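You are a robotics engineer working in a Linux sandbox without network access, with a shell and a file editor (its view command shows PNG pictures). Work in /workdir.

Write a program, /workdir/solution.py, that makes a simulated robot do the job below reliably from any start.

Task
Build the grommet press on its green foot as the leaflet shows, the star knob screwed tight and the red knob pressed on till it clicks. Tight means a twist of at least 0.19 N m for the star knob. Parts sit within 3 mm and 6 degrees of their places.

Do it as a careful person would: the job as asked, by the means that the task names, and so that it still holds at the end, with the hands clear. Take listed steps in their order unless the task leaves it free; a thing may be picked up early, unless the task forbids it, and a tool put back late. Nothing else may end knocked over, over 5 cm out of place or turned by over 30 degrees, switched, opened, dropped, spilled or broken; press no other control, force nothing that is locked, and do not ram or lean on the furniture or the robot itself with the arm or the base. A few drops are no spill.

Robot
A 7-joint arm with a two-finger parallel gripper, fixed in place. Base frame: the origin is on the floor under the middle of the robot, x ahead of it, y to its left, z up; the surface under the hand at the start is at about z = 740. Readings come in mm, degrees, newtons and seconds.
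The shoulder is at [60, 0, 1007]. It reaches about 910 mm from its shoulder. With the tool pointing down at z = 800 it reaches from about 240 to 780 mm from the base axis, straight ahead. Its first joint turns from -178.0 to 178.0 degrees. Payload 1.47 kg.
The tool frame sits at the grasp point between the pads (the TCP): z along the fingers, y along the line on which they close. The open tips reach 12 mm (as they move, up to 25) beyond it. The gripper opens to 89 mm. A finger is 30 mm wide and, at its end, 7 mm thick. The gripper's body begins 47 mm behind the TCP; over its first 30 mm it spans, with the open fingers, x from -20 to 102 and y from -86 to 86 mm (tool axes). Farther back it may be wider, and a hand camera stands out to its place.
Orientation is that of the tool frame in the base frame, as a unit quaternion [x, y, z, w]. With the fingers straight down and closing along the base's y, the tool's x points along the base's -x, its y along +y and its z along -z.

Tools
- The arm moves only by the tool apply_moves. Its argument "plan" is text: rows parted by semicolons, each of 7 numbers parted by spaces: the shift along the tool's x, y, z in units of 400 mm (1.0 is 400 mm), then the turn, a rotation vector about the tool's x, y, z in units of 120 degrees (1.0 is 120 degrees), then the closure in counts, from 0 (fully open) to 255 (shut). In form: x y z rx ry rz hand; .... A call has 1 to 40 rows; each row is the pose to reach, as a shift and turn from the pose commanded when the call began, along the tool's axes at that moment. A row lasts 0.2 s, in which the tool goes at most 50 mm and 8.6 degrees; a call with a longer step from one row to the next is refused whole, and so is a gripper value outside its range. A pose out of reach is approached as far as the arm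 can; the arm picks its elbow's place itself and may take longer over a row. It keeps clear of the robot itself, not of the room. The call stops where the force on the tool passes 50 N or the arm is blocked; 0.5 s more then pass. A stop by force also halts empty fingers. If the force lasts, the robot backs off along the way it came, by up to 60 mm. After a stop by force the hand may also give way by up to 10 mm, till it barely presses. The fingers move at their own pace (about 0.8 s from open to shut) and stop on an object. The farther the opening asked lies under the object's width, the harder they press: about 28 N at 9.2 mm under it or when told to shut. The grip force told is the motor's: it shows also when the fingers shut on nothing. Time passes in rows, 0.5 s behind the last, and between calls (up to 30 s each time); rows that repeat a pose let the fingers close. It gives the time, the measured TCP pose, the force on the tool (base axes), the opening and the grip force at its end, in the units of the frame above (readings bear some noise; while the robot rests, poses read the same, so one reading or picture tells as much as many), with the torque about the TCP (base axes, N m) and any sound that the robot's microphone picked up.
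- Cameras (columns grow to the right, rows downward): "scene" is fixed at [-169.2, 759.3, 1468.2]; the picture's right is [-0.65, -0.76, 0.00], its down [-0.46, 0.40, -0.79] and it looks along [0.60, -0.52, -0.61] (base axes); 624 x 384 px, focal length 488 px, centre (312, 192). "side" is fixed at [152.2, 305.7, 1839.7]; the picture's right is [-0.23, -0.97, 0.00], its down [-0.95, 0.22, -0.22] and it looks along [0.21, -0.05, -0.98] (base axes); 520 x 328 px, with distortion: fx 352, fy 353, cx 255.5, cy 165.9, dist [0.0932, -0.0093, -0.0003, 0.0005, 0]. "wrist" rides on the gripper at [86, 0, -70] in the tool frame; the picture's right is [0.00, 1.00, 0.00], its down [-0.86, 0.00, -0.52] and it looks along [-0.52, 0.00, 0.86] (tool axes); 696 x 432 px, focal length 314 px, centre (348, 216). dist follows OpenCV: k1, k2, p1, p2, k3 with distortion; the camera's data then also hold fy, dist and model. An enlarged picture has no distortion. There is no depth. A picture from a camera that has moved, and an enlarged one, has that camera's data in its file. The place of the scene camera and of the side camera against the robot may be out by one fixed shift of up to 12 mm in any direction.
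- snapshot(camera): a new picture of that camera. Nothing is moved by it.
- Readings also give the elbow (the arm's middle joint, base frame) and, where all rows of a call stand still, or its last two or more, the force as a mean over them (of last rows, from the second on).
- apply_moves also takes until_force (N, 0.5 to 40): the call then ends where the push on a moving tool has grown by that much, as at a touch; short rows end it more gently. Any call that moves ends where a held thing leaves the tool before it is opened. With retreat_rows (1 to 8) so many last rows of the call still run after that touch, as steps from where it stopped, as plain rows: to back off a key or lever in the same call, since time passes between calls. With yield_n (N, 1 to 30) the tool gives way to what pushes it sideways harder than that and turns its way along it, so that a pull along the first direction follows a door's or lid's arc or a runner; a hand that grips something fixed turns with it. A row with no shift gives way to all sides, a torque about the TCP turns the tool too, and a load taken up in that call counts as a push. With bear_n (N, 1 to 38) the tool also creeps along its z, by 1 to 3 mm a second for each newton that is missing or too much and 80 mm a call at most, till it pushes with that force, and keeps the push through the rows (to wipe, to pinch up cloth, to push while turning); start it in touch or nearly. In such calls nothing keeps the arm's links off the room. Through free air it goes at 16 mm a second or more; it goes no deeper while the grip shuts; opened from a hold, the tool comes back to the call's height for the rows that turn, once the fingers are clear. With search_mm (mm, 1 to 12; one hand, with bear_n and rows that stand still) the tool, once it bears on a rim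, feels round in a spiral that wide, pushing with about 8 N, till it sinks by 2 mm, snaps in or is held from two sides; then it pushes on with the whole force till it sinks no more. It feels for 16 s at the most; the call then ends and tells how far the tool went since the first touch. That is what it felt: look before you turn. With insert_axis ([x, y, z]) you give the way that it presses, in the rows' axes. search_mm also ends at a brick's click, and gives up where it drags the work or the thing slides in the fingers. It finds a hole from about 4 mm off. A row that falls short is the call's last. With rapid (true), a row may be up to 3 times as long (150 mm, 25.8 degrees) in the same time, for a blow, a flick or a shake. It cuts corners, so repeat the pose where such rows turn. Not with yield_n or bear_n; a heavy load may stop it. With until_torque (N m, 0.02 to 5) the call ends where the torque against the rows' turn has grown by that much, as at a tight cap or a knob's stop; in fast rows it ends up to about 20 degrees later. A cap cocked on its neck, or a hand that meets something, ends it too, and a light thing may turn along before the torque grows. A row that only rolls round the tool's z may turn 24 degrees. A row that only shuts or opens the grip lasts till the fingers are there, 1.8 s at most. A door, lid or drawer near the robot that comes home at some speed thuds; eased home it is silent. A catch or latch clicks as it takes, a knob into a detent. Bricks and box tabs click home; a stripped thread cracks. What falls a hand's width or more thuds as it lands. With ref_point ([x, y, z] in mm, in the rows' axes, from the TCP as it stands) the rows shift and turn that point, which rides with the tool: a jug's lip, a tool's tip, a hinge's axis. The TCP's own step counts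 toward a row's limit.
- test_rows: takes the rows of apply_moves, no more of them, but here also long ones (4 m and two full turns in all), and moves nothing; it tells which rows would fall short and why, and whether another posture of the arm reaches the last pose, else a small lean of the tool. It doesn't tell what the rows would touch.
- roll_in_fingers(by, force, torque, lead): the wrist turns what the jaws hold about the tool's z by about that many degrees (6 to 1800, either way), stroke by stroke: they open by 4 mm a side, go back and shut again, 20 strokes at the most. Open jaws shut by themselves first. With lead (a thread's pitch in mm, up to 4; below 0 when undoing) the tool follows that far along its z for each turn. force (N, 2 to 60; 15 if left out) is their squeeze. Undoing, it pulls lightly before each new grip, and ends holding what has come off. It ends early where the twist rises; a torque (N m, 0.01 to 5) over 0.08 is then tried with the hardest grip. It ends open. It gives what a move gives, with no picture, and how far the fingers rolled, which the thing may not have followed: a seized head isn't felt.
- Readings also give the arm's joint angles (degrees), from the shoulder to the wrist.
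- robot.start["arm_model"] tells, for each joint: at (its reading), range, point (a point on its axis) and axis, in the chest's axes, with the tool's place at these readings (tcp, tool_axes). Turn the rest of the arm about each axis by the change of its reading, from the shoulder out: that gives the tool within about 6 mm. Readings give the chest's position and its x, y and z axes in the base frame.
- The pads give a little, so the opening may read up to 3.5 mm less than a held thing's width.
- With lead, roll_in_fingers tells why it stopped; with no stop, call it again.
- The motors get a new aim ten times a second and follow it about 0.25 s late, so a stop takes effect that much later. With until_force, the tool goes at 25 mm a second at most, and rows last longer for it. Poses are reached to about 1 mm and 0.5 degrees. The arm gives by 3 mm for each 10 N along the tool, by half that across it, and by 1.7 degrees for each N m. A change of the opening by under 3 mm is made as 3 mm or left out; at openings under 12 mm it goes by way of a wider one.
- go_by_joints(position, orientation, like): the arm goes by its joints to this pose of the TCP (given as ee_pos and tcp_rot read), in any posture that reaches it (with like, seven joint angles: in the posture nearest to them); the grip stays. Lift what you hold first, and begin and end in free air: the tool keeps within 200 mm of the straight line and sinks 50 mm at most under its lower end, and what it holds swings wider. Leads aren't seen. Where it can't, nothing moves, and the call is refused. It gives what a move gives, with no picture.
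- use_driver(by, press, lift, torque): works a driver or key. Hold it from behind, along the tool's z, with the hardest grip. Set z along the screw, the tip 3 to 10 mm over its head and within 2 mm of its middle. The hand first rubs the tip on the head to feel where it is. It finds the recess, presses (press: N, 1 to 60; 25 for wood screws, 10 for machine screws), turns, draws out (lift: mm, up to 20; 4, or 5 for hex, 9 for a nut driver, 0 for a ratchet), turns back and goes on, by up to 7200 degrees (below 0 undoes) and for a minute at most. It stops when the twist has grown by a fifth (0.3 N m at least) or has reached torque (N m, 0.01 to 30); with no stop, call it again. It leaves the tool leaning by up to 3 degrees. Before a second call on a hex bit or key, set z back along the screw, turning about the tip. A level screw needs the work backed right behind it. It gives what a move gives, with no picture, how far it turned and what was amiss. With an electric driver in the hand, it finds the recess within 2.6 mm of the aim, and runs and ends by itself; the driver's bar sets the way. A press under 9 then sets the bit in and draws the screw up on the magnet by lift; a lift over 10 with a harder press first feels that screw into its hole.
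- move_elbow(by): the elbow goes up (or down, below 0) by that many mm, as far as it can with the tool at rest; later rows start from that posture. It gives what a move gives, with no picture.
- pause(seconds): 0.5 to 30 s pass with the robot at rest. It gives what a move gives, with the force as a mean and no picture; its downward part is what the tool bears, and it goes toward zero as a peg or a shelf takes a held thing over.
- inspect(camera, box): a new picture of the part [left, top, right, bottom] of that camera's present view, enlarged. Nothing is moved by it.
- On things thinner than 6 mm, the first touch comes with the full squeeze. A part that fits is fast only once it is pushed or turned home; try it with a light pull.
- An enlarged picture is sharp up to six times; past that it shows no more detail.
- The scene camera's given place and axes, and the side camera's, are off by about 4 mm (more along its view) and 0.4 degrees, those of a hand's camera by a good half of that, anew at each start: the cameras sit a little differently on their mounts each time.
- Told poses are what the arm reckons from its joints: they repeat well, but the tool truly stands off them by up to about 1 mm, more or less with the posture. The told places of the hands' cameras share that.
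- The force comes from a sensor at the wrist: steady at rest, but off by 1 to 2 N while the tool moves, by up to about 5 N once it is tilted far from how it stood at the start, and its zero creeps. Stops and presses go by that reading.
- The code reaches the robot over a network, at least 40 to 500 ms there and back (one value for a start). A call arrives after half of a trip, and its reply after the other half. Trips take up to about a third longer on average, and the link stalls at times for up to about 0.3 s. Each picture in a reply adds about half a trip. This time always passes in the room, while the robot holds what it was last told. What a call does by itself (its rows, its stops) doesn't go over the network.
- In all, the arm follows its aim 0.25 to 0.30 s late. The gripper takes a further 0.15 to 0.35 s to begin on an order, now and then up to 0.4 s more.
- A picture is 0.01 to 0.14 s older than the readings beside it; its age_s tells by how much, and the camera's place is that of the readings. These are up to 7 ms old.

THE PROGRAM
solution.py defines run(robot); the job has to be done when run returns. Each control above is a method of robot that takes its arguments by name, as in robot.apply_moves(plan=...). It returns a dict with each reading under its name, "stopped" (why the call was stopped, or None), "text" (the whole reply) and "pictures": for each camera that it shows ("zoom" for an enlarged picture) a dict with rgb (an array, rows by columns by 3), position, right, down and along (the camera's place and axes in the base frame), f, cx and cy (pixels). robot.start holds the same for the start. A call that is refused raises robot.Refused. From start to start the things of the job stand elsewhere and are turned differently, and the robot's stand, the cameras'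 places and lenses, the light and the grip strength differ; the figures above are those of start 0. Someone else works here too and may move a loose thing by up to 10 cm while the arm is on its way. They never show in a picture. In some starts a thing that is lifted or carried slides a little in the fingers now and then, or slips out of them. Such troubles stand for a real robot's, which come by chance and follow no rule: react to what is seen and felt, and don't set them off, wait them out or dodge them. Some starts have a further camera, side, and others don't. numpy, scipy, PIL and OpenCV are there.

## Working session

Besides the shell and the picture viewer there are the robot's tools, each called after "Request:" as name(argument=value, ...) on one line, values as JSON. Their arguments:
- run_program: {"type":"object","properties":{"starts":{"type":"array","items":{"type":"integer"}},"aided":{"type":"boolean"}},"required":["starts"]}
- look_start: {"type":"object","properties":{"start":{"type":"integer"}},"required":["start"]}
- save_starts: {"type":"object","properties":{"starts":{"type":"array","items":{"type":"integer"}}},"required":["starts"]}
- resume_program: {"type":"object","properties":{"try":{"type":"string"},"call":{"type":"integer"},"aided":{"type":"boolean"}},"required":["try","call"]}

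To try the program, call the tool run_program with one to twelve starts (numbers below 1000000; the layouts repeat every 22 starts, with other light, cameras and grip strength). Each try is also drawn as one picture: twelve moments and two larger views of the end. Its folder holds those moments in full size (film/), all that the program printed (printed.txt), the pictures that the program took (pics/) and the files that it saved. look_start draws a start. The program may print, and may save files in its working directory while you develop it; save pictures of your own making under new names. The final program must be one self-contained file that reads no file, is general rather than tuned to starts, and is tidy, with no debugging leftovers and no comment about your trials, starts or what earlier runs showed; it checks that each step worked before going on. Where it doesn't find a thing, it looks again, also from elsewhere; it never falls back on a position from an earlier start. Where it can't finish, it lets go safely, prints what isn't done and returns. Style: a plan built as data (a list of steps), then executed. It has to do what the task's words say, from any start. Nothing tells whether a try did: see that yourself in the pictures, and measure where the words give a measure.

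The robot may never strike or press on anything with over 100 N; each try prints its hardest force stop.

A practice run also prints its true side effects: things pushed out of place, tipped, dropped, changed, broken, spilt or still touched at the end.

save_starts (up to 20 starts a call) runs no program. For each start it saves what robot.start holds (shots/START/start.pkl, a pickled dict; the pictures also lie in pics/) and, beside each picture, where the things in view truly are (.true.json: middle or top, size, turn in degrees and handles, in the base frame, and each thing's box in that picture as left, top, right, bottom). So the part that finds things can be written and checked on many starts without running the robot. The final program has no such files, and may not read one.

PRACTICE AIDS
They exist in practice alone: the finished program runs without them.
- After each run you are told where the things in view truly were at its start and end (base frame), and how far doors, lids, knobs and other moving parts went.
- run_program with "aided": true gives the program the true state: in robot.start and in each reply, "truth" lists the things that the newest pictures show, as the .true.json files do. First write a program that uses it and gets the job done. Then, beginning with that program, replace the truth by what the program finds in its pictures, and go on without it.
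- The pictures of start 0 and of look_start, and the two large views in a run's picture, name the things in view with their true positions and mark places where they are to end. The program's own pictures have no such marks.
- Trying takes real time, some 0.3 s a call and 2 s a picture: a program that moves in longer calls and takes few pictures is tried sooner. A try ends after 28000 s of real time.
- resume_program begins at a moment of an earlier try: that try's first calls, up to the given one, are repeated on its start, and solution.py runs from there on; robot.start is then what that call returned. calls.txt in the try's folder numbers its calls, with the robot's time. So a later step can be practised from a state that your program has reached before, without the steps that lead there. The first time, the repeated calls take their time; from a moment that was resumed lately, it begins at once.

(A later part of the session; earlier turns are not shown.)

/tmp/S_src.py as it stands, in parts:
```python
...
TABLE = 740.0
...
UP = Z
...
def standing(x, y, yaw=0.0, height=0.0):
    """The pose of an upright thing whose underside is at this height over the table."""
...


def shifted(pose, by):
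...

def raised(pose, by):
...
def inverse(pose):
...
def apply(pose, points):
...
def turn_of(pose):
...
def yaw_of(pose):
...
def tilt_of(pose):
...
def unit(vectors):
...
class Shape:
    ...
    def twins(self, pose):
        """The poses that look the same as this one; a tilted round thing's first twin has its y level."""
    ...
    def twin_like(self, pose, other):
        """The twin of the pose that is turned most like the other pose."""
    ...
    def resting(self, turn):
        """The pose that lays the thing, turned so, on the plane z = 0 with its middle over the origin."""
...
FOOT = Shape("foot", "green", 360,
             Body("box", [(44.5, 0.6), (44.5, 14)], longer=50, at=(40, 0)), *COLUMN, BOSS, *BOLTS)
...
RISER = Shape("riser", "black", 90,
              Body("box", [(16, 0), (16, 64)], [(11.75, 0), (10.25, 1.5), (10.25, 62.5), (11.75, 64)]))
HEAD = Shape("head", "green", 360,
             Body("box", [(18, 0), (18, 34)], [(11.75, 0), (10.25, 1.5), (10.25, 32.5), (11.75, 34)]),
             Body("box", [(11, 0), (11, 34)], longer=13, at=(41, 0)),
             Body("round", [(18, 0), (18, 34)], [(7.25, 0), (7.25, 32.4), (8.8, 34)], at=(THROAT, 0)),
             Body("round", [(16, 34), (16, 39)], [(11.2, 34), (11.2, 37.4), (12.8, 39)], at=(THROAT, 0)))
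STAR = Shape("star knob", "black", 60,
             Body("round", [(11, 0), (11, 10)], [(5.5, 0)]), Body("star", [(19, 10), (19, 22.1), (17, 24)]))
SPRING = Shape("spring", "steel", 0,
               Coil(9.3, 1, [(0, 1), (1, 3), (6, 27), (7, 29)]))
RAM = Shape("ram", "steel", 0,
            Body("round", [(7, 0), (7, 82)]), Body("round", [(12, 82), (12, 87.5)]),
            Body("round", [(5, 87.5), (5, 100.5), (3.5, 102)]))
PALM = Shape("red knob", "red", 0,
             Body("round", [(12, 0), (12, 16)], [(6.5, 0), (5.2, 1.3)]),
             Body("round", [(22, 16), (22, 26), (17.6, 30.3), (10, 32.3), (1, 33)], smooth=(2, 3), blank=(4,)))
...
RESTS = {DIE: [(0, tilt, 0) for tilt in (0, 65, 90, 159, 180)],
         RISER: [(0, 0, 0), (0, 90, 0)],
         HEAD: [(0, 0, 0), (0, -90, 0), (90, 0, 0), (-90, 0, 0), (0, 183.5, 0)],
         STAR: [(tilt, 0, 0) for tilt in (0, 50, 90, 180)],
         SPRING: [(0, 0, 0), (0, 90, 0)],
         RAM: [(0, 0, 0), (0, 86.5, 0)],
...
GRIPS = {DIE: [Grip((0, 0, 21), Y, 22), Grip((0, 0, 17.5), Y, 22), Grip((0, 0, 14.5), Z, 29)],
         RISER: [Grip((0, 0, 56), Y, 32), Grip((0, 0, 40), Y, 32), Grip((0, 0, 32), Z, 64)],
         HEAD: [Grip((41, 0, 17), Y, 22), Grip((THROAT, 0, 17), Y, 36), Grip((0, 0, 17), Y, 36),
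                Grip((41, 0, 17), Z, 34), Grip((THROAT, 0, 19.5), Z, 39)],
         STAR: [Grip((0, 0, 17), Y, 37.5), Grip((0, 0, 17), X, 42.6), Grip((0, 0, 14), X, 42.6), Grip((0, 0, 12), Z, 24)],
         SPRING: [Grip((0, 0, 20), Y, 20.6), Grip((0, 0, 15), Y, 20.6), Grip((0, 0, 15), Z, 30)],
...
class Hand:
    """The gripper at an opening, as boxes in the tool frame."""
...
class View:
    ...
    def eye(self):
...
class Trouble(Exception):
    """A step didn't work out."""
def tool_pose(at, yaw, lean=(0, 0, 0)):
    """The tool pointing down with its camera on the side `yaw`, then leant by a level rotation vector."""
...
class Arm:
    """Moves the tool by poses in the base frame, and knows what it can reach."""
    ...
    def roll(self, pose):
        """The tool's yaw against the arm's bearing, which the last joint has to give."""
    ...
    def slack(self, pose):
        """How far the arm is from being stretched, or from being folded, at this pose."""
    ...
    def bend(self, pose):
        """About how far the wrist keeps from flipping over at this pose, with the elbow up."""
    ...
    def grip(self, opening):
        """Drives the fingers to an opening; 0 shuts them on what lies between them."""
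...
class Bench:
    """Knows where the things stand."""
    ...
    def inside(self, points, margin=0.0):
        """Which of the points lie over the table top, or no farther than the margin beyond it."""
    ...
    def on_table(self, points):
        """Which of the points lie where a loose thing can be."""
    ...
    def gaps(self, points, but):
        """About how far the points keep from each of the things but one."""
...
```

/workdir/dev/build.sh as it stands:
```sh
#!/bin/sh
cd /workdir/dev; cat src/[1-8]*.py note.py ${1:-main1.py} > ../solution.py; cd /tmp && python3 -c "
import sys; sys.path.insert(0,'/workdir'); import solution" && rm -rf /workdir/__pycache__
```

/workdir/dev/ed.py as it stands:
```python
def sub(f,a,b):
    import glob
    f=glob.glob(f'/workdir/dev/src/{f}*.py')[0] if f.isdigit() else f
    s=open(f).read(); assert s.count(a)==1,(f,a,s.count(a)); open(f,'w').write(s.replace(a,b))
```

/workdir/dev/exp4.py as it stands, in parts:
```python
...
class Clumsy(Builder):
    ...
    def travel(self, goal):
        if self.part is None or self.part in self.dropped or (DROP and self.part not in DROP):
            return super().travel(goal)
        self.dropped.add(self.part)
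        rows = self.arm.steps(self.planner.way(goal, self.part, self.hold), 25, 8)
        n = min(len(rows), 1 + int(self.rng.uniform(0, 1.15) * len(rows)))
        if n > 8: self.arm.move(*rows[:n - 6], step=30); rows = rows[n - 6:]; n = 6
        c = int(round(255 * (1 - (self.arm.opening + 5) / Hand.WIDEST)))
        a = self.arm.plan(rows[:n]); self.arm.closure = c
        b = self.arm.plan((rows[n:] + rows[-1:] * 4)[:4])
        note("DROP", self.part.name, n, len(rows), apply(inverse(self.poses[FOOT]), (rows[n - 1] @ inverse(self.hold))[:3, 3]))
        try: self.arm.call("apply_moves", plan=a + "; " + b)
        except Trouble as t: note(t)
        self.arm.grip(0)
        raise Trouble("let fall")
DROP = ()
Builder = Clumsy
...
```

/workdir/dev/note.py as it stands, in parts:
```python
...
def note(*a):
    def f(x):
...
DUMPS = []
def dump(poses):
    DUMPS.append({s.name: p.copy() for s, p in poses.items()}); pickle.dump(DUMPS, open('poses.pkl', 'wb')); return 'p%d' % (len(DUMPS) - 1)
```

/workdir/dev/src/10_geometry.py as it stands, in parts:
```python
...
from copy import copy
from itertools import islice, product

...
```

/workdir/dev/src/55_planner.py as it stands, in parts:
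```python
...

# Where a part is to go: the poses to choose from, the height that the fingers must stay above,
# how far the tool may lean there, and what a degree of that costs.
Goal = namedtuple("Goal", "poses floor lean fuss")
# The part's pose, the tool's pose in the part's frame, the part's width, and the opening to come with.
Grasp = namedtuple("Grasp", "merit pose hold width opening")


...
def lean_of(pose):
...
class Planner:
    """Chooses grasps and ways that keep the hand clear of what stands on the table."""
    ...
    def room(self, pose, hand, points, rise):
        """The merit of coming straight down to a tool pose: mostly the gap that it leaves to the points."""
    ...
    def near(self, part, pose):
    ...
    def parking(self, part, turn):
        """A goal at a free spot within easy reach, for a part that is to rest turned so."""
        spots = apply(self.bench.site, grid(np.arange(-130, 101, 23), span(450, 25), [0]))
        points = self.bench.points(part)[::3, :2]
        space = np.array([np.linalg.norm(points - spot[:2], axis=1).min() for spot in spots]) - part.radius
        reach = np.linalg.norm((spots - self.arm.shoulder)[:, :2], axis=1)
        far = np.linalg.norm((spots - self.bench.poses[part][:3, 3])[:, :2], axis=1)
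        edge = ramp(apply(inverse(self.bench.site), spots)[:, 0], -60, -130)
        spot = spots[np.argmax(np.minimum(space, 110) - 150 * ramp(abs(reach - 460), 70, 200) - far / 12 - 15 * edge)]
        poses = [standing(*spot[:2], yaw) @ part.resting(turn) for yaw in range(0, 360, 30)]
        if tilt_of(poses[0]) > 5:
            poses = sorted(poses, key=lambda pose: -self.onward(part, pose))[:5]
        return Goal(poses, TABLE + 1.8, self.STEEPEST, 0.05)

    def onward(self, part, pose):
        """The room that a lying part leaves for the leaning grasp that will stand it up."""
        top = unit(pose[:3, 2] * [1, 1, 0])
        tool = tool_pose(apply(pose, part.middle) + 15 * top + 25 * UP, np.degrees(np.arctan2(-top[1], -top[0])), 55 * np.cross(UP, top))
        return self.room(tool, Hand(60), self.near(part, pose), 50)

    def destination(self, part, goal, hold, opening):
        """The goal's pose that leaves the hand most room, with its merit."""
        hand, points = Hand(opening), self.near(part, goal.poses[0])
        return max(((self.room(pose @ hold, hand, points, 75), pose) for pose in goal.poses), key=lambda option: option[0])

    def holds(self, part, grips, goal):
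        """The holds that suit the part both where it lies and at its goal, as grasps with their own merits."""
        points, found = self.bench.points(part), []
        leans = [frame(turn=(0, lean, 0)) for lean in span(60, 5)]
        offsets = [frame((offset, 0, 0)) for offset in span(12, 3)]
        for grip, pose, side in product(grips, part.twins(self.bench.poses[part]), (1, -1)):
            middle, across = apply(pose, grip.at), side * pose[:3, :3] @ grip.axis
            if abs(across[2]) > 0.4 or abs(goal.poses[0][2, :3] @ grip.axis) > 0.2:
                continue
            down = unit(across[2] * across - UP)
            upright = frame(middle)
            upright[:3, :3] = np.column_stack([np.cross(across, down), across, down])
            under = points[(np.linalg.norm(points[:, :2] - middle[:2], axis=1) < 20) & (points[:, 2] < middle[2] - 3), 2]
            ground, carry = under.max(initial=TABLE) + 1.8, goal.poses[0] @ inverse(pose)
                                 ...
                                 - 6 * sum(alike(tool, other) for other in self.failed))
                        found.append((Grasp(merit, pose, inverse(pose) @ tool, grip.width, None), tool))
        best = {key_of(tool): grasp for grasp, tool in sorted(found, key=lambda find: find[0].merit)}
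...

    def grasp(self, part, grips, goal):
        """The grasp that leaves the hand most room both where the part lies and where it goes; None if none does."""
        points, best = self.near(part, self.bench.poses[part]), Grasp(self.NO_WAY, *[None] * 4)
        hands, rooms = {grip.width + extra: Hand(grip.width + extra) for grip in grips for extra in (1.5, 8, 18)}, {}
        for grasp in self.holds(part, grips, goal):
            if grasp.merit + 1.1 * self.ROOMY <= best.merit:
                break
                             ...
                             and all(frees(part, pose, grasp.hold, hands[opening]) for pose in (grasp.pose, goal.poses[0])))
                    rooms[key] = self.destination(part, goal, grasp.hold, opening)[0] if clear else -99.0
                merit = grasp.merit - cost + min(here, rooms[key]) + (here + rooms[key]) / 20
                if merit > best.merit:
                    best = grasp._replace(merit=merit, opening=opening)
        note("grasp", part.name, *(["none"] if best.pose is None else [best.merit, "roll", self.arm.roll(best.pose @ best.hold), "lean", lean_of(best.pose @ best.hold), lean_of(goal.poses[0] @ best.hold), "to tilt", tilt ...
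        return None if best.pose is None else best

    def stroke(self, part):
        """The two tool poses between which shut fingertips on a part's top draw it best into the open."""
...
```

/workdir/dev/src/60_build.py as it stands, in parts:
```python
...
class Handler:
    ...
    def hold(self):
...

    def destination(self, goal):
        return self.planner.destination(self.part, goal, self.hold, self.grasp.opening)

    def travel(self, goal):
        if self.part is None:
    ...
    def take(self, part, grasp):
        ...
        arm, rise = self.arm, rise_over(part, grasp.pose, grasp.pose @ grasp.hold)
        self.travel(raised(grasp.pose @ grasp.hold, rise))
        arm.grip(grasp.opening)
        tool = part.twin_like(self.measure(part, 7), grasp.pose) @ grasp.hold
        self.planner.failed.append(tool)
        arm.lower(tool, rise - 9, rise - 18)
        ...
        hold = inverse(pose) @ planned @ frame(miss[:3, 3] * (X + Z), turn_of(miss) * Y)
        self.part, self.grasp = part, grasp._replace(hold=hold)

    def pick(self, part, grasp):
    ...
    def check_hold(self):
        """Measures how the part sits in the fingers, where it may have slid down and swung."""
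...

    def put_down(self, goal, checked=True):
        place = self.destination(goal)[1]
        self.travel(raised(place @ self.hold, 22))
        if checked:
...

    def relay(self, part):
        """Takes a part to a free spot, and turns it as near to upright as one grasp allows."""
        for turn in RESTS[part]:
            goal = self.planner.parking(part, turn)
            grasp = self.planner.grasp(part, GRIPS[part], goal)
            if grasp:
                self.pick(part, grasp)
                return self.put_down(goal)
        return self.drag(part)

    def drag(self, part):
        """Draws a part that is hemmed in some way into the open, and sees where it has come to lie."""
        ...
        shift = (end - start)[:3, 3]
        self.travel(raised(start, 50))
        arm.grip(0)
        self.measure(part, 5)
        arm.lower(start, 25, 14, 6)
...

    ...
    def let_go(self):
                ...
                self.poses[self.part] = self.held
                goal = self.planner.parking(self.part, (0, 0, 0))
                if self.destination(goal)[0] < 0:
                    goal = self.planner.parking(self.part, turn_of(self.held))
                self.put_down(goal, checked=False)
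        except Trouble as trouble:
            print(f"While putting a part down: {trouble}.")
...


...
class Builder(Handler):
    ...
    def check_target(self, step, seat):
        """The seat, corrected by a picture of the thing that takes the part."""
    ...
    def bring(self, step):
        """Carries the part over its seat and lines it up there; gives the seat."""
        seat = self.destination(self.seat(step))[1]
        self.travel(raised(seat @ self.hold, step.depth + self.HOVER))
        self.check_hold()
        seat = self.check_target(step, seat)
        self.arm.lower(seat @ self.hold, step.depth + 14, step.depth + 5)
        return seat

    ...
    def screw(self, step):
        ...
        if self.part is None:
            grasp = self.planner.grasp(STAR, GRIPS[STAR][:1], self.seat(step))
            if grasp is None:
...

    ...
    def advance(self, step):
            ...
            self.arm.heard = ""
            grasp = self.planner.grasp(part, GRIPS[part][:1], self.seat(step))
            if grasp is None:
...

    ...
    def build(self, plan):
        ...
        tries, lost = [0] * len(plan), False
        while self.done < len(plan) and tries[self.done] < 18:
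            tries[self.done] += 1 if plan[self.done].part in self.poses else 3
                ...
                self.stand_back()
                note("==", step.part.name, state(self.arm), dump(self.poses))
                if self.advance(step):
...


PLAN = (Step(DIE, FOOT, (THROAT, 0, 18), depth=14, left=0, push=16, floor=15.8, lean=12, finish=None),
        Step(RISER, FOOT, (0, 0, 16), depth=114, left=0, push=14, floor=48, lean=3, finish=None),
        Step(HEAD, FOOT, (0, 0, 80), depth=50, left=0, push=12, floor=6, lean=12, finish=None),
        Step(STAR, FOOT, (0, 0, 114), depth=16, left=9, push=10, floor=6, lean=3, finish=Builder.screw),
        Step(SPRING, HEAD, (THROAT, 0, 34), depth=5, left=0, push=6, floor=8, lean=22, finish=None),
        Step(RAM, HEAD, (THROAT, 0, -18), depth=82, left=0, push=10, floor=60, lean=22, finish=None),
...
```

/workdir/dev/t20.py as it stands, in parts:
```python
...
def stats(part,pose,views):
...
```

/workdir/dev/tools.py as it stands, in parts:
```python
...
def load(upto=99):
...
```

View /workdir/tmp/a.png

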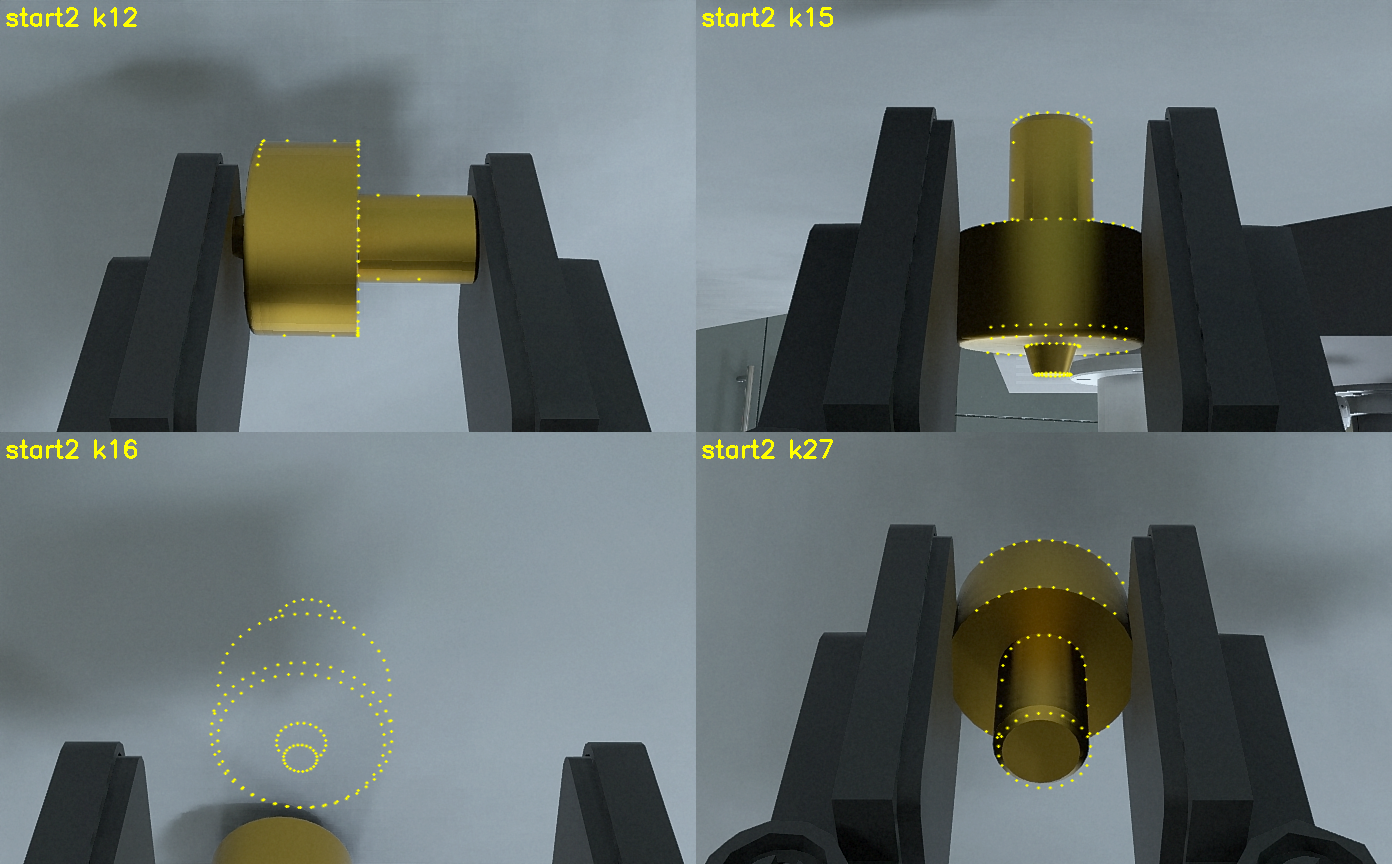

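```bash
cd /workdir/dev; python3 - <<'E'
from ed import sub
sub('60','''        self.travel(raised(grasp.pose @ grasp.hold, rise))
        arm.grip(grasp.opening)
''','''        arm.grip(grasp.opening)
        self.travel(raised(grasp.pose @ grasp.hold, rise))
''')
sub('60','''        self.travel(raised(start, 50))
        arm.grip(0)
''','''        arm.grip(0)
        self.travel(raised(start, 50))
''')
sub('60','dump(self.poses)','dump(self)')
sub('60','tries[self.done] < 18','tries[self.done] < 24')
sub('note.py','''def dump(poses):
    DUMPS.append({s.name: p.copy() for s, p in poses.items()});''','''def dump(b):
    DUMPS.append(dict({s.name: p.copy() for s, p in b.poses.items()}, mount=b.bench.eye.mount, done=b.done, clock=b.arm.reading['clock']));''')
sub('exp4.py','DROP = ()','DROP = (RISER, HEAD, STAR, SPRING, RAM, PALM)')
E
./build.sh exp4.py
```

```text
(no output)
```

Request:
run_program(starts=[8,10,5,7], aided=true)

```text
start 8: the program ran to its end; ended at 1436 s after 514 calls; force stops 2, the hardest at 64 N; side effects: gp riser was dropped, not set down; gp head was dropped, not set down; gp ram was dropped, not set down; picture: runs/020_start8/film.png
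truly, at the start (base frame, mm): brass die middle [549.0, 282.0, 776.0], turned -113.0 degrees; square riser middle [516.0, -284.0, 772.0], turned 18.0 degrees; press head middle [518.0, -100.0, 759.0], turned -1.0 degrees; return spring middle [461.0, 206.0, 755.0], turned -161.0 degrees; steel ram middle [572.0, 338.0, 796.0], turned -113.0 degrees; star knob middle [462.0, -198.0, 752.0], turned -27.0 degrees; palm knob middle [389.0, 173.0, 756.0], turned -28.0 degrees; die holder middle [561.0, 310.0, 758.0], turned -113.0 degrees
truly, at the end (base frame, mm): brass die middle [520.0, 120.0, 772.0], turned -90.0 degrees; square riser middle [520.0, 40.0, 788.0], turned 90.0 degrees; press head middle [521.0, 80.0, 839.0], turned -90.0 degrees; return spring middle [521.0, 121.0, 868.0], turned 111.0 degrees; steel ram middle [521.0, 120.0, 852.0], turned -67.0 degrees; star knob middle [520.0, 40.0, 866.0], turned 31.0 degrees; palm knob middle [521.0, 121.0, 906.0], turned -29.0 degrees; leaflet middle [729.0, 130.0, 873.0], turned -89.0 degrees; die holder middle [561.0, 310.0, 758.0], turned -113.0 degrees; light switch rocker middle [835.0, 150.0, 1193.0], turned to 7.0 degrees (shut -7.0, open 7.0)
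truly, parts that move: light switch rocker turns from -7 (shut) to 7 (open) degrees: 7 at the start, 7 to 7 on the way, 7 at the end
The die is fitted.
Trouble: let fall.
The riser is fitted.
Trouble: let fall.
The head is fitted.
Trouble: let fall.
The star knob is fitted.
Trouble: let fall.
The spring is fitted.
Trouble: let fall.
The ram is fitted.
Trouble: let fall.
Trouble: the arm didn't reach its pose.
While putting a part down: the arm didn't reach its pose.
Trouble: the arm didn't reach its pose.
While putting a part down: the arm stopped on its way: stopped in row 36: the force on the tool passed its limit at 64 N (the readings are from after the stop); the commanded pose is now the measured one.
Trouble: the arm stopped on its way: stopped in row 37: the force on the tool passed its limit at 50 N (the readings are from after the stop); the commanded pose is now the measured one.
While putting a part down: the arm stopped on its way: stopped in row 11: the arm was blocked (hand on something outside); the commanded pose is now the measured one.
The red knob is fitted.
The press is built.

start 10: the program ran to its end; ended at 1541 s after 658 calls; force stops 3, the hardest at 74 N; side effects: none; picture: runs/020_start10/film.png
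truly, at the start (base frame, mm): brass die middle [596.0, 317.0, 776.0], turned -62.0 degrees; square riser middle [526.0, 154.0, 772.0], turned 1.0 degrees; press head middle [665.0, -10.0, 759.0], turned -150.0 degrees; return spring middle [709.0, 149.0, 755.0], turned -35.0 degrees; steel ram middle [568.0, 370.0, 796.0], turned -62.0 degrees; star knob middle [478.0, -23.0, 752.0], turned -7.0 degrees; palm knob middle [710.0, 222.0, 756.0], turned 1.0 degrees
truly, at the end (base frame, mm): brass die middle [620.0, 171.0, 772.0], turned -90.0 degrees; square riser middle [620.0, 90.0, 788.0], turned 0.0 degrees; press head middle [621.0, 130.0, 839.0], turned -91.0 degrees; return spring middle [622.0, 170.0, 868.0], turned 122.0 degrees; steel ram middle [621.0, 171.0, 852.0], turned 10.0 degrees; star knob middle [620.0, 90.0, 866.0], turned -148.0 degrees; palm knob middle [621.0, 171.0, 906.0], turned -48.0 degrees; leaflet middle [845.0, 180.0, 873.0], turned -90.0 degrees; die holder middle [581.0, 344.0, 758.0], turned -62.0 degrees; light switch rocker middle [934.0, 200.0, 1193.0], turned to 7.0 degrees (shut -7.0, open 7.0)
truly, parts that move: light switch rocker turns from -7 (shut) to 7 (open) degrees: 7 at the start, 7 to 7 on the way, 7 at the end
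The die is fitted.
Trouble: let fall.
The riser is fitted.
Trouble: let fall.
The head is fitted.
Trouble: let fall.
The star knob is fitted.
Trouble: let fall.
Trouble: the fingers met something beside the spring.
The spring is fitted.
Trouble: let fall.
The spring is fitted.
The ram is fitted.
Trouble: let fall.
Trouble: the arm stopped on its way: stopped in row 18: the force on the tool passed its limit at 74 N (the readings are from after the stop); the commanded pose is now the measured one.
While putting a part down: the arm stopped on its way: stopped in row 2: the force on the tool passed its limit at 62 N (the readings are from after the stop); the commanded pose is now the measured one.
The red knob is fitted.
The press is built.

start 5: the program ran to its end; ended at 1119 s after 561 calls; force stops 0; side effects: none; picture: runs/020_start5/film.png
truly, at the start (base frame, mm): brass die middle [354.0, 250.0, 776.0], turned -125.0 degrees; square riser middle [292.0, -164.0, 772.0], turned -31.0 degrees; press head middle [382.0, -36.0, 759.0], turned 139.0 degrees; return spring middle [288.0, 54.0, 755.0], turned -122.0 degrees; steel ram middle [389.0, 300.0, 796.0], turned -125.0 degrees; star knob middle [482.0, -244.0, 752.0], turned -112.0 degrees; palm knob middle [319.0, 421.0, 756.0], turned -81.0 degrees; leaflet middle [639.0, 92.0, 873.0], turned -83.0 degrees; light switch rocker middle [785.0, 150.0, 1193.0], turned to 7.0 degrees (shut -7.0, open 7.0)
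truly, at the end (base frame, mm): brass die middle [470.0, 120.0, 772.0], turned -105.0 degrees; square riser middle [470.0, 40.0, 788.0], turned -1.0 degrees; press head middle [343.0, -371.0, 758.0], turned -60.0 degrees; steel ram middle [389.0, 300.0, 796.0], turned -125.0 degrees; star knob middle [482.0, -244.0, 752.0], turned -112.0 degrees; palm knob middle [319.0, 421.0, 756.0], turned -81.0 degrees
truly, parts that move: light switch rocker turns from -7 (shut) to 7 (open) degrees: 7 at the start, 7 to 7 on the way, 7 at the end
The die is fitted.
Trouble: let fall.
The riser is fitted.
Trouble: let fall.
Not done: the head, the star knob, the spring, the ram, the red knob.

start 7: the program ran to its end; ended at 1658 s after 686 calls; force stops 0; side effects: gp palm on the floor; picture: runs/020_start7/film.png
truly, at the start (base frame, mm): brass die middle [470.0, 235.0, 776.0], turned -114.0 degrees; square riser middle [543.0, -76.0, 772.0], turned 29.0 degrees; press head middle [369.0, -54.0, 759.0], turned -9.0 degrees; return spring middle [580.0, 229.0, 755.0], turned 66.0 degrees; steel ram middle [494.0, 290.0, 796.0], turned -114.0 degrees; star knob middle [460.0, -131.0, 752.0], turned 63.0 degrees; palm knob middle [387.0, 170.0, 756.0], turned -174.0 degrees
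truly, at the end (base frame, mm): brass die middle [520.0, 120.0, 772.0], turned -90.0 degrees; square riser middle [520.0, 40.0, 788.0], turned 0.0 degrees; press head middle [520.0, 80.0, 839.0], turned -90.0 degrees; return spring middle [520.0, 120.0, 868.0], turned 178.0 degrees; steel ram middle [521.0, 120.0, 852.0], turned -98.0 degrees; star knob middle [520.0, 40.0, 866.0], turned -30.0 degrees; palm knob middle [-793.0, 1107.0, 18.0], turned 88.0 degrees; leaflet middle [745.0, 130.0, 873.0], turned -90.0 degrees; die holder middle [482.0, 263.0, 758.0], turned -114.0 degrees; light switch rocker middle [834.0, 150.0, 1193.0], turned to 7.0 degrees (shut -7.0, open 7.0)
truly, parts that move: light switch rocker turns from -7 (shut) to 7 (open) degrees: 7 at the start, 7 to 7 on the way, 7 at the end
The die is fitted.
Trouble: let fall.
The riser is fitted.
Trouble: let fall.
The head is fitted.
Trouble: let fall.
The star knob is fitted.
Trouble: let fall.
The spring is fitted.
Trouble: let fall.
The spring is fitted.
The ram is fitted.
Trouble: let fall.
Trouble: the red knob wasn't found.
Trouble: the red knob wasn't found.
Trouble: the red knob wasn't found.
Trouble: the red knob wasn't found.
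Trouble: the red knob wasn't found.
Trouble: the red knob wasn't found.
Trouble: the red knob wasn't found.
Trouble: the red knob wasn't found.
Trouble: the red knob wasn't found.
Not done: the red knob.
```

```bash
cd /workdir/dev; f(){ awk -v p="$2" '$0~p{f=1} f' ../runs/$1/log.txt | grep -v "grasp .* none\|^measure\|^finds\|^target" | cut -c1-${4:-235} | head -${3:-30}; }; f 020_start8 "DROP red" 26; echo; f 020_start10 "DROP red" 16; echo; f 020_start5 "DROP head" 22 200
```

```text
DROP red knob 5 24 [124.41 108.79  69.06]
TROUBLE let fall t=849 at [410.1 164.1 935.3] F [ 0.57 -0.71 -0.09] T [0.1  0.07 0.  ] op 0.0 gf 18 j [  3 -15  21 137   6  57  -7]
sighting red knob [518.77 119.89 905.63] tilt 0.02 score 0.10 [k41 k42]
sighting red knob [387.43  -5.88 756.48] tilt 179.97 score 0.76 [k43 k44]
== red knob t=914 at [450.5  28.4 974.1] F [ 0.1 -0.8 -0.2] T [ 0.12  0.   -0.01] op 88.8 gf 0 j [  6 -15  -1 131  -1  64 -24] p12
grasp red knob 20.07 roll -98.71 lean 55.00 35.03 to tilt 90.00 hold [-9.68  0.    4.88] width 44 62 slack 96.18
width 42.40 miss [ 0.18  1.07 -0.45] [-0.19  0.01  0.07] t=944 at [382.3   1.6 768.4] F [-0.06 -0.52  3.17] T [0.03 0.06 0.  ] op 42.4 gf 28 j [-79 -28 111 158 -64  32 155]
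TROUBLE the arm didn't reach its pose t=962 at [ 429.7 -136.2  864.5] F [ 0.2 -0.8 -0.6] T [ 0.04  0.04 -0.13] op 42.4 gf 28 j [-18  87  -5  23   0 163 -85]
sighting red knob [519.49 119.86 906.24] tilt 0.01 score 0.08 [k47 k48]
sighting red knob [434.67  73.49 756.74] tilt 179.66 score 0.75 [k49 k50]
== red knob t=1051 at [ 456.   140.5 1079.4] F [ 0.2 -1.  -0.1] T [ 0.16  0.   -0.02] op 88.8 gf 0 j [ 19 -11   1 111   0  81   0] p13
grasp red knob 14.49 roll -91.67 lean 60.00 29.90 to tilt 90.00 hold [ -9.6    0.   -12.37] width 24 42 slack 129.53
width 22.80 miss [-0.13 -0.64 -0.18] [0.26 0.35 0.51] t=1097 at [428.8  79.6 785.5] F [-0.09 -0.69 -0.22] T [ 0.04 -0.03  0.06] op 22.8 gf 28 j [  8  17  32 149 -90  68 162]
TROUBLE the arm didn't reach its pose t=1113 at [ 441.1 -104.4  859.2] F [ 0.2 -0.7 -0.8] T [ 0.07  0.08 -0.09] op 22.8 gf 28 j [-19  89  11  20  -1 163 -67]
sighting red knob [518.74 119.84 914.03] tilt 0.02 score 0.09 [k53 k54]
sighting red knob [543.96 -73.11 756.35] tilt 179.58 score 0.77 [k55 k56]
== red knob t=1195 at [ 568.8 -140.9  974.1] F [-0.1 -0.9 -0.2] T [ 0.16 -0.04 -0.01] op 88.8 gf 0 j [ -3  11 -14 103   3  67  51] p14
grasp red knob 20.69 roll -16.77 lean 30.00 59.74 to tilt 90.00 hold [-6.1 -0.   2.6] width 44 62 slack 103.99
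width 42.80 miss [-1.8  -0.41  1.23] [0.36 0.43 0.03] t=1222 at [550.1 -76.  770.5] F [-0.08 -0.6  -0.16] T [ 0.12 -0.02 -0.05] op 42.8 gf 28 j [-12  42  -1  89  10  78  12]
TROUBLE the arm stopped on its way: stopped in row 37: the force on the tool passed its limit at 50 N (the readings are from after the stop); the commanded pose is now the measured one t=1231 at [ 534.2 -158.1  813.1] F [ 0.3 -0.5 -0.3
sighting red knob [519.43 119.87 911.91] tilt 0.02 score 0.10 [k59 k60]
sighting red knob [ 644.68 -131.77  758.81] tilt 58.07 score 0.64 [k61 k62]
== red knob t=1324 at [593.2 -84.3 974.7] F [ 0.1 -0.6 -0.2] T [0.12 0.   0.  ] op 88.8 gf 0 j [ -37   15   32   99   -9   68 -140] p15
grasp red knob 5.14 roll -4.88 lean 12.69 57.18 to tilt 0.00 hold [-15.87   0.    27.67] width 44 62 slack 132.40
width 42.40 miss [ 0.1   0.09 -0.32] [-0.72 -0.27 -1.85] t=1350 at [ 644.1 -136.6  777.7] F [ 0.03 -0.59 -0.08] T [0.13 0.   0.  ] op 42.4 gf 28 j [-24  38   8  98  12  44  -3]
in hand red knob [[-0.12 -0.55  0.78 -0.12] [-0.12 -0.55  0.78 -0.12] [-0.72 -0.33 -0.69  2.5 ] [-0.07 -0.52  1.11 -3.18]] [0.83 0.83 0.85 0.82] k65

DROP red knob 6 20 [ 96.08 -30.57 190.02]
TROUBLE let fall t=1204 at [641.5 181.8 961.2] F [ 0.63  0.24 -0.62] T [-0.02  0.12  0.  ] op 0.0 gf 21 j [ 19  28  -3  80   1  72 -32]
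sighting red knob [619.36 170.54 904.85] tilt 0.01 score 0.08 [k87 k88]
sighting red knob [704.58  77.34 757.04] tilt 179.15 score 0.65 [k89 k90]
== red knob t=1257 at [710.8 108.5 973.4] F [ 0.4  0.1 -0.3] T [0.   0.09 0.  ] op 88.9 gf 0 j [  1  42  15  56 -10  82 -22] p18
grasp red knob 7.47 roll -85.38 lean 30.00 59.16 to tilt 90.00 hold [ -6.24   0.   -15.16] width 24 42 slack 78.33
width 23.00 miss [-0.56  0.11  0.43] [ 0.16  0.61 -0.27] t=1299 at [704.6  71.3 788.6] F [ 0.4   0.57 -0.44] T [-0.03  0.07  0.04] op 23.0 gf 28 j [-6 48  5 79 32 58 69]
TROUBLE the arm stopped on its way: stopped in row 18: the force on the tool passed its limit at 74 N (the readings are from after the stop); the commanded pose is now the measured one t=1322 at [570.7 -88.1 887. ] F [ 2.4 -1.2 -2.4] T
sighting red knob [620.   169.86 904.09] tilt 0.01 score 0.07 [k93 k94]
sighting red knob [ 419.94 -203.06  756.81] tilt 179.67 score 0.78 [k95 k96]
== red knob t=1396 at [ 424.4 -269.7  973.6] F [ 0.6  0.2 -0.3] T [0.  0.1 0. ] op 88.5 gf 0 j [-12  -4 -24 119  -1  64  53] p19
grasp red knob 20.79 roll 10.60 lean 35.00 55.33 to tilt 90.00 hold [-7.3  -0.    3.17] width 44 62 slack 152.56
width 44.10 miss [-1.57 -0.23  1.21] [ 0.06  0.09 -0.07] t=1414 at [ 426.4 -205.6  770.3] F [-0.36  0.17 -0.18] T [ 0.01 -0.02  0.  ] op 44.1 gf 27 j [-13  35 -15 104   1  76 -13]
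in hand red knob [[ 0.02  0.64  0.03 -0.03] [ 0.02  0.64  0.03 -0.03] [ 0.7   0.02  2.3  -0.01] [ 0.66  0.69  1.87 -0.07]] [0.54 0.54 0.59 0.65] k99
put down red knob True [-0.27  0.09  5.28] [ 557.63 -169.36  761.81] t=1426 at [ 563.4 -157.5  772.2] F [-0.8 -1.7  2. ] T [ 0.23  0.   -0.02] op 44.1 gf 27 j [ 38  56 -44  99 -18  61 142]
== red knob t=1444 at [ 460.6 -125.6 1079.9] F [ 0.7 -0.2 -0.4] T [0.04 0.11 0.  ] op 61.6 gf 0 j [-16 -11  -1 110   0  81   0] p20

DROP head 6 21 [-36.75  84.9  154.07]
TROUBLE let fall t=214 at [444.1  46.4 925.2] F [-0.47  0.21 -0.25] T [-0.03 -0.08  0.01] op 0.0 gf 22 j [ 21 -13 -14 138  -4  56 -43]
gone spring 0.11
sighting head [470.05  80.35 846.54] tilt 0.02 score 0.16 [k11 k12]
sighting head [325.41 -18.28 757.47] tilt 90.16 score 0.68 [k13 k14]
sighting spring [564.02 286.87 750.21] tilt 89.93 score 0.11 [k15 k16]
sighting spring [536.39 279.96 750.22] tilt 90.02 score 0.16 [k17 k18]
sighting spring [503.1  160.56 754.91] tilt 0.00 score 0.29 [k19 k20]
== head t=369 at [563.6 118.7 975. ] F [-0.2  0.2  0.3] T [-0.03 -0.03  0.  ] op 88.7 gf 0 j [  4   9  10 105  -2  66  54] p4
grasp head 25.91 roll -24.63 lean 0.16 0.72 to tilt 90.00 hold [40.84 12.75 17.  ] width 34 52 slack 73.24
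width 34.00 miss [-0.46 -0.31 -0.13] [ 0.32 -0.02  0.33] t=401 at [322.8 -18.7 770.8] F [-0.48  0.2   0.66] T [-0.08 -0.07  0.  ] op 34.0 gf 28 j [ -2 -13  -2 171  -1  22  25]
in hand head [[0.12 0.2  0.02 0.04] [0.12 0.2  0.02 0.04] [0.12 0.18 0.05 0.03] [0.12 0.19 0.04 0.03]] [0.79 0.79 0.79 0.79] k23
put down head True [ 0.22 -1.11  0.43] [ 342.88 -371.1   758.  ] t=416 at [ 340.7 -372.3  771.4] F [-0.3  0.3 -2.2] T [-0.05 -0.04  0.01] op 34.0 gf 28 j [-32  20 -21 128  13  34  -2]
== head t=426 at [ 340.6 -370.7  970.1] F [-0.3  0.  -0.1] T [ 0.   -0.04  0.  ] op 51.7 gf 0 j [-28  -1 -25 118  -1  63   8] p5
grasp head 26.11 roll -7.01 lean 0.00 0.00 to tilt 90.00 hold [41.   12.75 17.  ] width 34 52 slack 259.36
width 34.00 miss [-0.46  0.3  -0.4 ] [-0.13 -0.04 -0.  ] t=440 at [ 339.9 -372.2  770.9] F [-0.17  0.27  0.45] T [-0.02 -0.06  0.  ] op 34.0 gf 27 j [-31  20 -22 130  13  31  -2]
in hand head [[ 0.43  0.05  0.09 -0.11] [ 0.43  0.05  0.09 -0.11] [ 0.5   0.08 -0.17 -0.03] [ 0.48  0.06 -0.04 -0.06]] [0.76 0.76 0.77 0.77] k26
put down head True [ 0.16 -0.43  0.07] [ 342.88 -371.1   758.  ] t=448 at [ 340.3 -371.8  771.2] F [-0.1  0.2 -2.1] T [-0.03 -0.02  0.  ] op 34.0 gf 28 j [-31  20 -21 129  14  33  -3]
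== head t=458 at [ 340.5 -371.3  970.7] F [ 0.1 -0.1  0. ] T [0.01 0.01 0.  ] op 51.7 gf 0 j [-27  -1 -26 117   0  64   7] p6
grasp head 26.11 roll -7.01 lean 0.00 0.00 to tilt 90.00 hold [41.   12.75 17.  ] width 34 52 slack 259.36
width 34.00 miss [ 0.35 -0.76 -0.04] [ 0.45  0.11 -0.27] t=471 at [ 341.5 -371.7  770.6] F [-0.4   0.12  0.69] T [ 0.   -0.09  0.02] op 34.0 gf 28 j [-31  20 -21 130  14  31  -4]
in hand head [[ 0.02  0.22 -0.04  0.08] [ 0.02  0.22 -0.04  0.08] [ 0.04  0.16  0.19 -0.08] [0.04 0.21 0.04 0.02]] [0.78 0.78 0.78 0.78] k29
```

```bash
cd /workdir/dev; cp -r src ../tmp/src_run020; python3 - <<'E'
from ed import sub
sub('55','''# Where a part is to go: the poses to choose from, the height that the fingers must stay above,
# how far the tool may lean there, and what a degree of that costs.
Goal = namedtuple("Goal", "poses floor lean fuss")
# The part's pose, the tool's pose in the part's frame, the part's width, and the opening to come with.
Grasp = namedtuple("Grasp", "merit pose hold width opening")
''','''# Where a part is to go: the poses to choose from, the height that the fingers must stay above,
# how far the tool may lean there, what a degree of that costs, and what each of the poses costs.
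Goal = namedtuple("Goal", "poses floor lean fuss costs", defaults=[repeat(0)])
# The part's pose, the tool's pose in the part's frame, the part's width, the opening to come with, and where it goes.
Grasp = namedtuple("Grasp", "merit pose hold width opening place", defaults=[None] * 5)
''')
sub('10','from itertools import islice, product','from itertools import islice, product, repeat')
sub('55','''        if tilt_of(poses[0]) > 5:
            poses = sorted(poses, key=lambda pose: -self.onward(part, pose))[:5]
        return Goal(poses, TABLE + 1.8, self.STEEPEST, 0.05)

    def onward(self, part, pose):
        """The room that a lying part leaves for the leaning grasp that will stand it up."""
        top = unit(pose[:3, 2] * [1, 1, 0])
        tool = tool_pose(apply(pose, part.middle) + 15 * top + 25 * UP, np.degrees(np.arctan2(-top[1], -top[0])), 55 * np.cross(UP, top))
        return self.room(tool, Hand(60), self.near(part, pose), 50)
''','''        return Goal(poses, TABLE + 1.8, self.STEEPEST, 0.05)

    def relay(self, part):
        """The grasp that takes a part to a free spot and leaves it as near to upright as can be; None if none does.

        A part that has to be laid down first is turned so as to suit the grasp that comes next.
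        """
        pose, goals = self.bench.poses[part], [self.parking(part, turn) for turn in RESTS[part]]
        for index, goal in enumerate(goals):
            grasp = self.grasp(part, pose, GRIPS[part], goal)
            if grasp and index:
                costs = [(25 - self.onward(part, place, goals[:index])) / 2 for place in goal.poses]
                note("onward", costs)
                return self.grasp(part, pose, GRIPS[part], goal._replace(costs=costs)) or grasp
            if grasp:
                return grasp
        return None

    def onward(self, part, pose, goals):
        """The merit of a grasp that takes a part from this pose to the first of the goals that it can."""
        grasps = (self.grasp(part, pose, GRIPS[part], goal) for goal in goals)
        return next((max(grasp.merit - 5 * rank, -10) for rank, grasp in enumerate(grasps) if grasp), -25)
''')
sub('55','''        return max(((self.room(pose @ hold, hand, points, 75), pose) for pose in goal.poses), key=lambda option: option[0])
''','''        options = [(self.room(pose @ hold, hand, points, 75) - cost, pose) for pose, cost in zip(goal.poses, goal.costs)]
        return max(options, key=lambda option: option[0])
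''')
sub('55','''    def holds(self, part, grips, goal):''','''    def holds(self, part, lying, grips, goal):''')
sub('55','part.twins(self.bench.poses[part]), (1, -1))','part.twins(lying), (1, -1))')
sub('55','inverse(pose) @ tool, grip.width, None), tool))','inverse(pose) @ tool, grip.width), tool))')
sub('55','''    def grasp(self, part, grips, goal):''','''    def grasp(self, part, lying, grips, goal):''')
sub('55','''self.near(part, self.bench.poses[part]), Grasp(self.NO_WAY, *[None] * 4)''','''self.near(part, lying), Grasp(self.NO_WAY)''')
sub('55','for grasp in self.holds(part, grips, goal):','for grasp in self.holds(part, lying, grips, goal):')
sub('55','''self.destination(part, goal, grasp.hold, opening)[0] if clear else -99.0
                merit = grasp.merit - cost + min(here, rooms[key]) + (here + rooms[key]) / 20
                if merit > best.merit:
                    best = grasp._replace(merit=merit, opening=opening)
''','''self.destination(part, goal, grasp.hold, opening) if clear else (-99.0, None)
                there, place = rooms[key]
                merit = grasp.merit - cost + min(here, there) + (here + there) / 20
                if merit > best.merit:
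                    best = grasp._replace(merit=merit, opening=opening, place=place)
''')
import re
s=open('src/55_planner.py').read(); s=re.sub(r'        note\("grasp".*\n','',s); open('src/55_planner.py','w').write(s)
sub('60','''    def destination(self, goal):
        return self.planner.destination(self.part, goal, self.hold, self.grasp.opening)

''','')
sub('60','''        arm.grip(grasp.opening)
''','''        note("grasp", part.name, grasp.merit, "roll", arm.roll(grasp.pose @ grasp.hold), arm.roll(grasp.place @ grasp.hold), "lean", lean_of(grasp.pose @ grasp.hold), lean_of(grasp.place @ grasp.hold), "bend", arm.bend(grasp.pose @ grasp.hold), arm.bend(grasp.place @ grasp.hold), "tilt", tilt_of(grasp.pose), tilt_of(grasp.place), "hold", grasp.hold[:3, 3], "width", grasp.width, grasp.opening, "slack", arm.slack(grasp.pose @ grasp.hold))
        arm.grip(grasp.opening)
''')
sub('60','''        self.part, self.grasp = part, grasp._replace(hold=hold)
''','''        place = part.twin_like(grasp.place, grasp.place @ grasp.hold @ inverse(hold))
        self.part, self.grasp = part, grasp._replace(hold=hold, place=place)
''')
sub('60','''    def put_down(self, goal, checked=True):
        place = self.destination(goal)[1]
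''','''    def put_down(self, place, checked=True):
''')
sub('60','''        for turn in RESTS[part]:
            goal = self.planner.parking(part, turn)
            grasp = self.planner.grasp(part, GRIPS[part], goal)
            if grasp:
                self.pick(part, grasp)
                return self.put_down(goal)
        return self.drag(part)
''','''        grasp = self.planner.relay(part)
        if grasp:
            self.pick(part, grasp)
            self.put_down(self.grasp.place)
        else:
            self.drag(part)
''')
sub('60','''                goal = self.planner.parking(self.part, (0, 0, 0))
                if self.destination(goal)[0] < 0:
                    goal = self.planner.parking(self.part, turn_of(self.held))
                self.put_down(goal, checked=False)
''','''                self.put_down(self.planner.refuge(self.part, self.hold, self.grasp.opening), checked=False)
''')
sub('55','''    def destination(self, part, goal, hold, opening):
''','''    def refuge(self, part, hold, opening):
        """Where to put a held part down: upright if the hold allows it, or else turned as it is."""
        for turn in ((0, 0, 0), turn_of(self.bench.poses[part])):
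            merit, place = self.destination(part, self.parking(part, turn), hold, opening)
            if merit > 0:
                return place
        raise Trouble(f"there's no room to put the {part.name} down")

    def destination(self, part, goal, hold, opening):
''')
sub('60','''        seat = self.destination(self.seat(step))[1]
        self.travel(raised(seat @ self.hold, step.depth + self.HOVER))
        self.check_hold()
        seat = self.check_target(step, seat)
''','''        self.travel(raised(self.grasp.place @ self.hold, step.depth + self.HOVER))
        self.check_hold()
        seat = self.check_target(step, self.grasp.place)
''')
sub('60','self.planner.grasp(STAR, GRIPS[STAR][:1], self.seat(step))','self.planner.grasp(STAR, self.poses[STAR], GRIPS[STAR][:1], self.seat(step))')
sub('60','self.planner.grasp(part, GRIPS[part][:1], self.seat(step))','self.planner.grasp(part, self.poses[part], GRIPS[part][:1], self.seat(step))')
E
cat > t15.py <<'E'
from tools import *
S=load(60); from S import *
import time
S.note=lambda *a: None
np.set_printoptions(precision=1,suppress=True,linewidth=150)
st=pickle.load(open(glob.glob('/workdir/shots/*/start.pkl')[0],'rb'))
class R: start=st
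names={s.name:s for s in vars(S).values() if isinstance(s,Shape)}
rng=np.random.default_rng(int(sys.argv[1])); T0=time.time(); stats={}
while time.time()-T0<float(sys.argv[2]):
    run=rng.choice(['020_start8','020_start10','020_start5','020_start7','019_start2'])
    arm=Arm(R); b=Bench(arm,None); pl=Planner(arm,b)
    d=pickle.load(open(f'/workdir/runs/{run}/poses.pkl','rb'))[0]
    b.poses.update({names[n]:p for n,p in d.items() if n in names})
    bd=Builder.__new__(Builder); bd.arm,bd.bench,bd.planner,bd.poses=arm,b,pl,b.poses
    k=rng.integers(7); step=PLAN[k]; part=step.part
    for s in PLAN[:k]: b.poses[s.part]=bd.seat(s).poses[0]
    turn=RESTS[part][rng.integers(len(RESTS[part]))]; near=b.poses.pop(part)[:2,3] if rng.random()<.5 else b.poses[FOOT][:2,3]
    while True:
        pose=standing(*(near+rng.normal(0,90,2)),rng.uniform(0,360))@part.resting(turn)
        if min(b.gaps(apply(pose,part.skin),part))>0 and b.on_table(apply(pose,part.middle)) and b.inside(apply(pose,part.middle),-10): break
    b.poses[part]=pose; out=[]; t0=time.time(); res='LOOP'
    for hop in range(7):
        if pl.grasp(part,b.poses[part],GRIPS[part][:1],bd.seat(step)): res='ok'; break
        g=pl.relay(part)
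        if g: b.poses[part]=g.place; out.append('%.0f(%.0f)'%(tilt_of(g.place),g.merit))
        else:
            try: s,e=pl.stroke(part); b.poses[part]=shifted(b.poses[part],0.6*(e-s)[:3,3]); out.append('drag')
            except Trouble: res='STUCK'; break
    stats[res]=stats.get(res,0)+1
    if res!='ok' or len(out)>3 or time.time()-t0>40 or 'drag' in out: print(run,part.name,turn,apply(pose,part.middle)[:2],'yaw %.0f'%yaw_of(pose),res,*out,'%.0fs'%(time.time()-t0),flush=True)
print(stats)
E
./build.sh exp4.py; (timeout 570 python3 t15.py 1 480 > ../tmp/o1.txt 2>&1 &); timeout 570 python3 t15.py 2 500 > ../tmp/o2.txt 2>&1; cut -c1-150 ../tmp/o1.txt ../tmp/o2.txt
```

```text
019_start2 star knob (180, 0, 0) [ 423.9 -215. ] yaw 48 ok 180(14) 90(15) 0(21) 40s
020_start10 red knob (0, 180, 0) [533.5  91.1] yaw -152 ok 90(13) 0(21) 112s
020_start10 riser (0, 90, 0) [804.1 -56.9] yaw 39 STUCK 5s
020_start5 die (0, 180, 0) [400.8  98.1] yaw -115 ok 159(15) 90(14) 0(17) 60s
020_start10 star knob (90, 0, 0) [552.2 133.6] yaw -178 ok 90(15) 0(21) 63s
020_start7 head (90, 0, 0) [533.6 -35.6] yaw -172 ok drag 90(6) 90(19) 0(20) 27s
020_start10 red knob (0, 90, 0) [533.1 122.4] yaw -48 ok 58(15) 90s
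020_start10 die (0, 159, 0) [685.4 124.5] yaw -125 ok 159(2) 90(13) 0(16) 40s
020_start10 die (0, 65, 0) [492.4 145.9] yaw -30 ok drag 65(9) 0(22) 20s
019_start2 red knob (0, 90, 0) [ 512.1 -344.4] yaw 163 ok 58(7) 68s
{'ok': 32, 'STUCK': 1}
```

```bash
cd /workdir/dev; sleep 45; echo; cat ../tmp/o1.txt | tail -3; echo; tail -3 ../tmp/o2.txt; timeout 400 python3 -m cProfile -s tottime t15.py 2 100 2>&1 | head -30 | cut -c1-150
```

```text
019_start2 star knob (180, 0, 0) [ 423.9 -215. ] yaw 48 ok 180(14) 90(15) 0(21) 40s
020_start10 red knob (0, 180, 0) [533.5  91.1] yaw -152 ok 90(13) 0(21) 112s

020_start10 die (0, 65, 0) [492.4 145.9] yaw -30 ok drag 65(9) 0(22) 20s
019_start2 red knob (0, 90, 0) [ 512.1 -344.4] yaw 163 ok 58(7) 68s
{'ok': 32, 'STUCK': 1}
020_start10 riser (0, 90, 0) [804.1 -56.9] yaw 39 STUCK 7s
020_start5 die (0, 180, 0) [400.8  98.1] yaw -115 ok 159(15) 90(14) 0(17) 79s
020_start10 star knob (90, 0, 0) [552.2 133.6] yaw -178 ok 90(15) 0(21) 60s
{'ok': 4, 'STUCK': 1}
         23024908 function calls (22955379 primitive calls) in 152.696 seconds

   Ordered by: internal time

   ncalls  tottime  percall  cumtime  percall filename:lineno(function)
   627765   57.024    0.000   57.024    0.000 {method 'reduce' of 'numpy.ufunc' objects}
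    64614   49.094    0.001  113.925    0.002 S_src.py:345(clearance)
   209134   10.056    0.000   10.183    0.000 S_src.py:47(apply)
    28840    4.517    0.000  133.498    0.005 S_src.py:1192(room)
      109    3.589    0.033   11.174    0.103 S_src.py:1255(holds)
   183406    2.492    0.000    3.429    0.000 S_src.py:22(frame)
   283660    1.484    0.000    5.719    0.000 _linalg.py:2623(norm)
   121964    1.253    0.000    2.565    0.000 _linalg.py:557(inv)
    63393    1.193    0.000    3.787    0.000 numeric.py:1556(cross)
   359221    0.974    0.000    0.974    0.000 _methods.py:98(_clip)
   380965    0.914    0.000    1.379    0.000 numeric.py:1420(normalize_axis_tuple)
   305682    0.902    0.000    2.529    0.000 S_src.py:59(tilt_of)
   441289    0.853    0.000    0.853    0.000 {method 'astype' of 'numpy.ndarray' objects}
      109    0.839    0.008  148.731    1.365 S_src.py:1286(grasp)
    28840    0.818    0.000    3.091    0.000 S_src.py:789(bend)
       29    0.755    0.026    2.355    0.081 S_src.py:1208(parking)
    79302    0.746    0.000  116.075    0.001 S_src.py:1200(<genexpr>)
    86520    0.734    0.000    1.796    0.000 S_src.py:779(wrist)
   190179    0.663    0.000    2.348    0.000 numeric.py:1482(moveaxis)
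   183407    0.578    0.000    0.780    0.000 _twodim_base_impl.py:176(eye)
   150302    0.551    0.000    1.648    0.000 S_src.py:67(unit)
```

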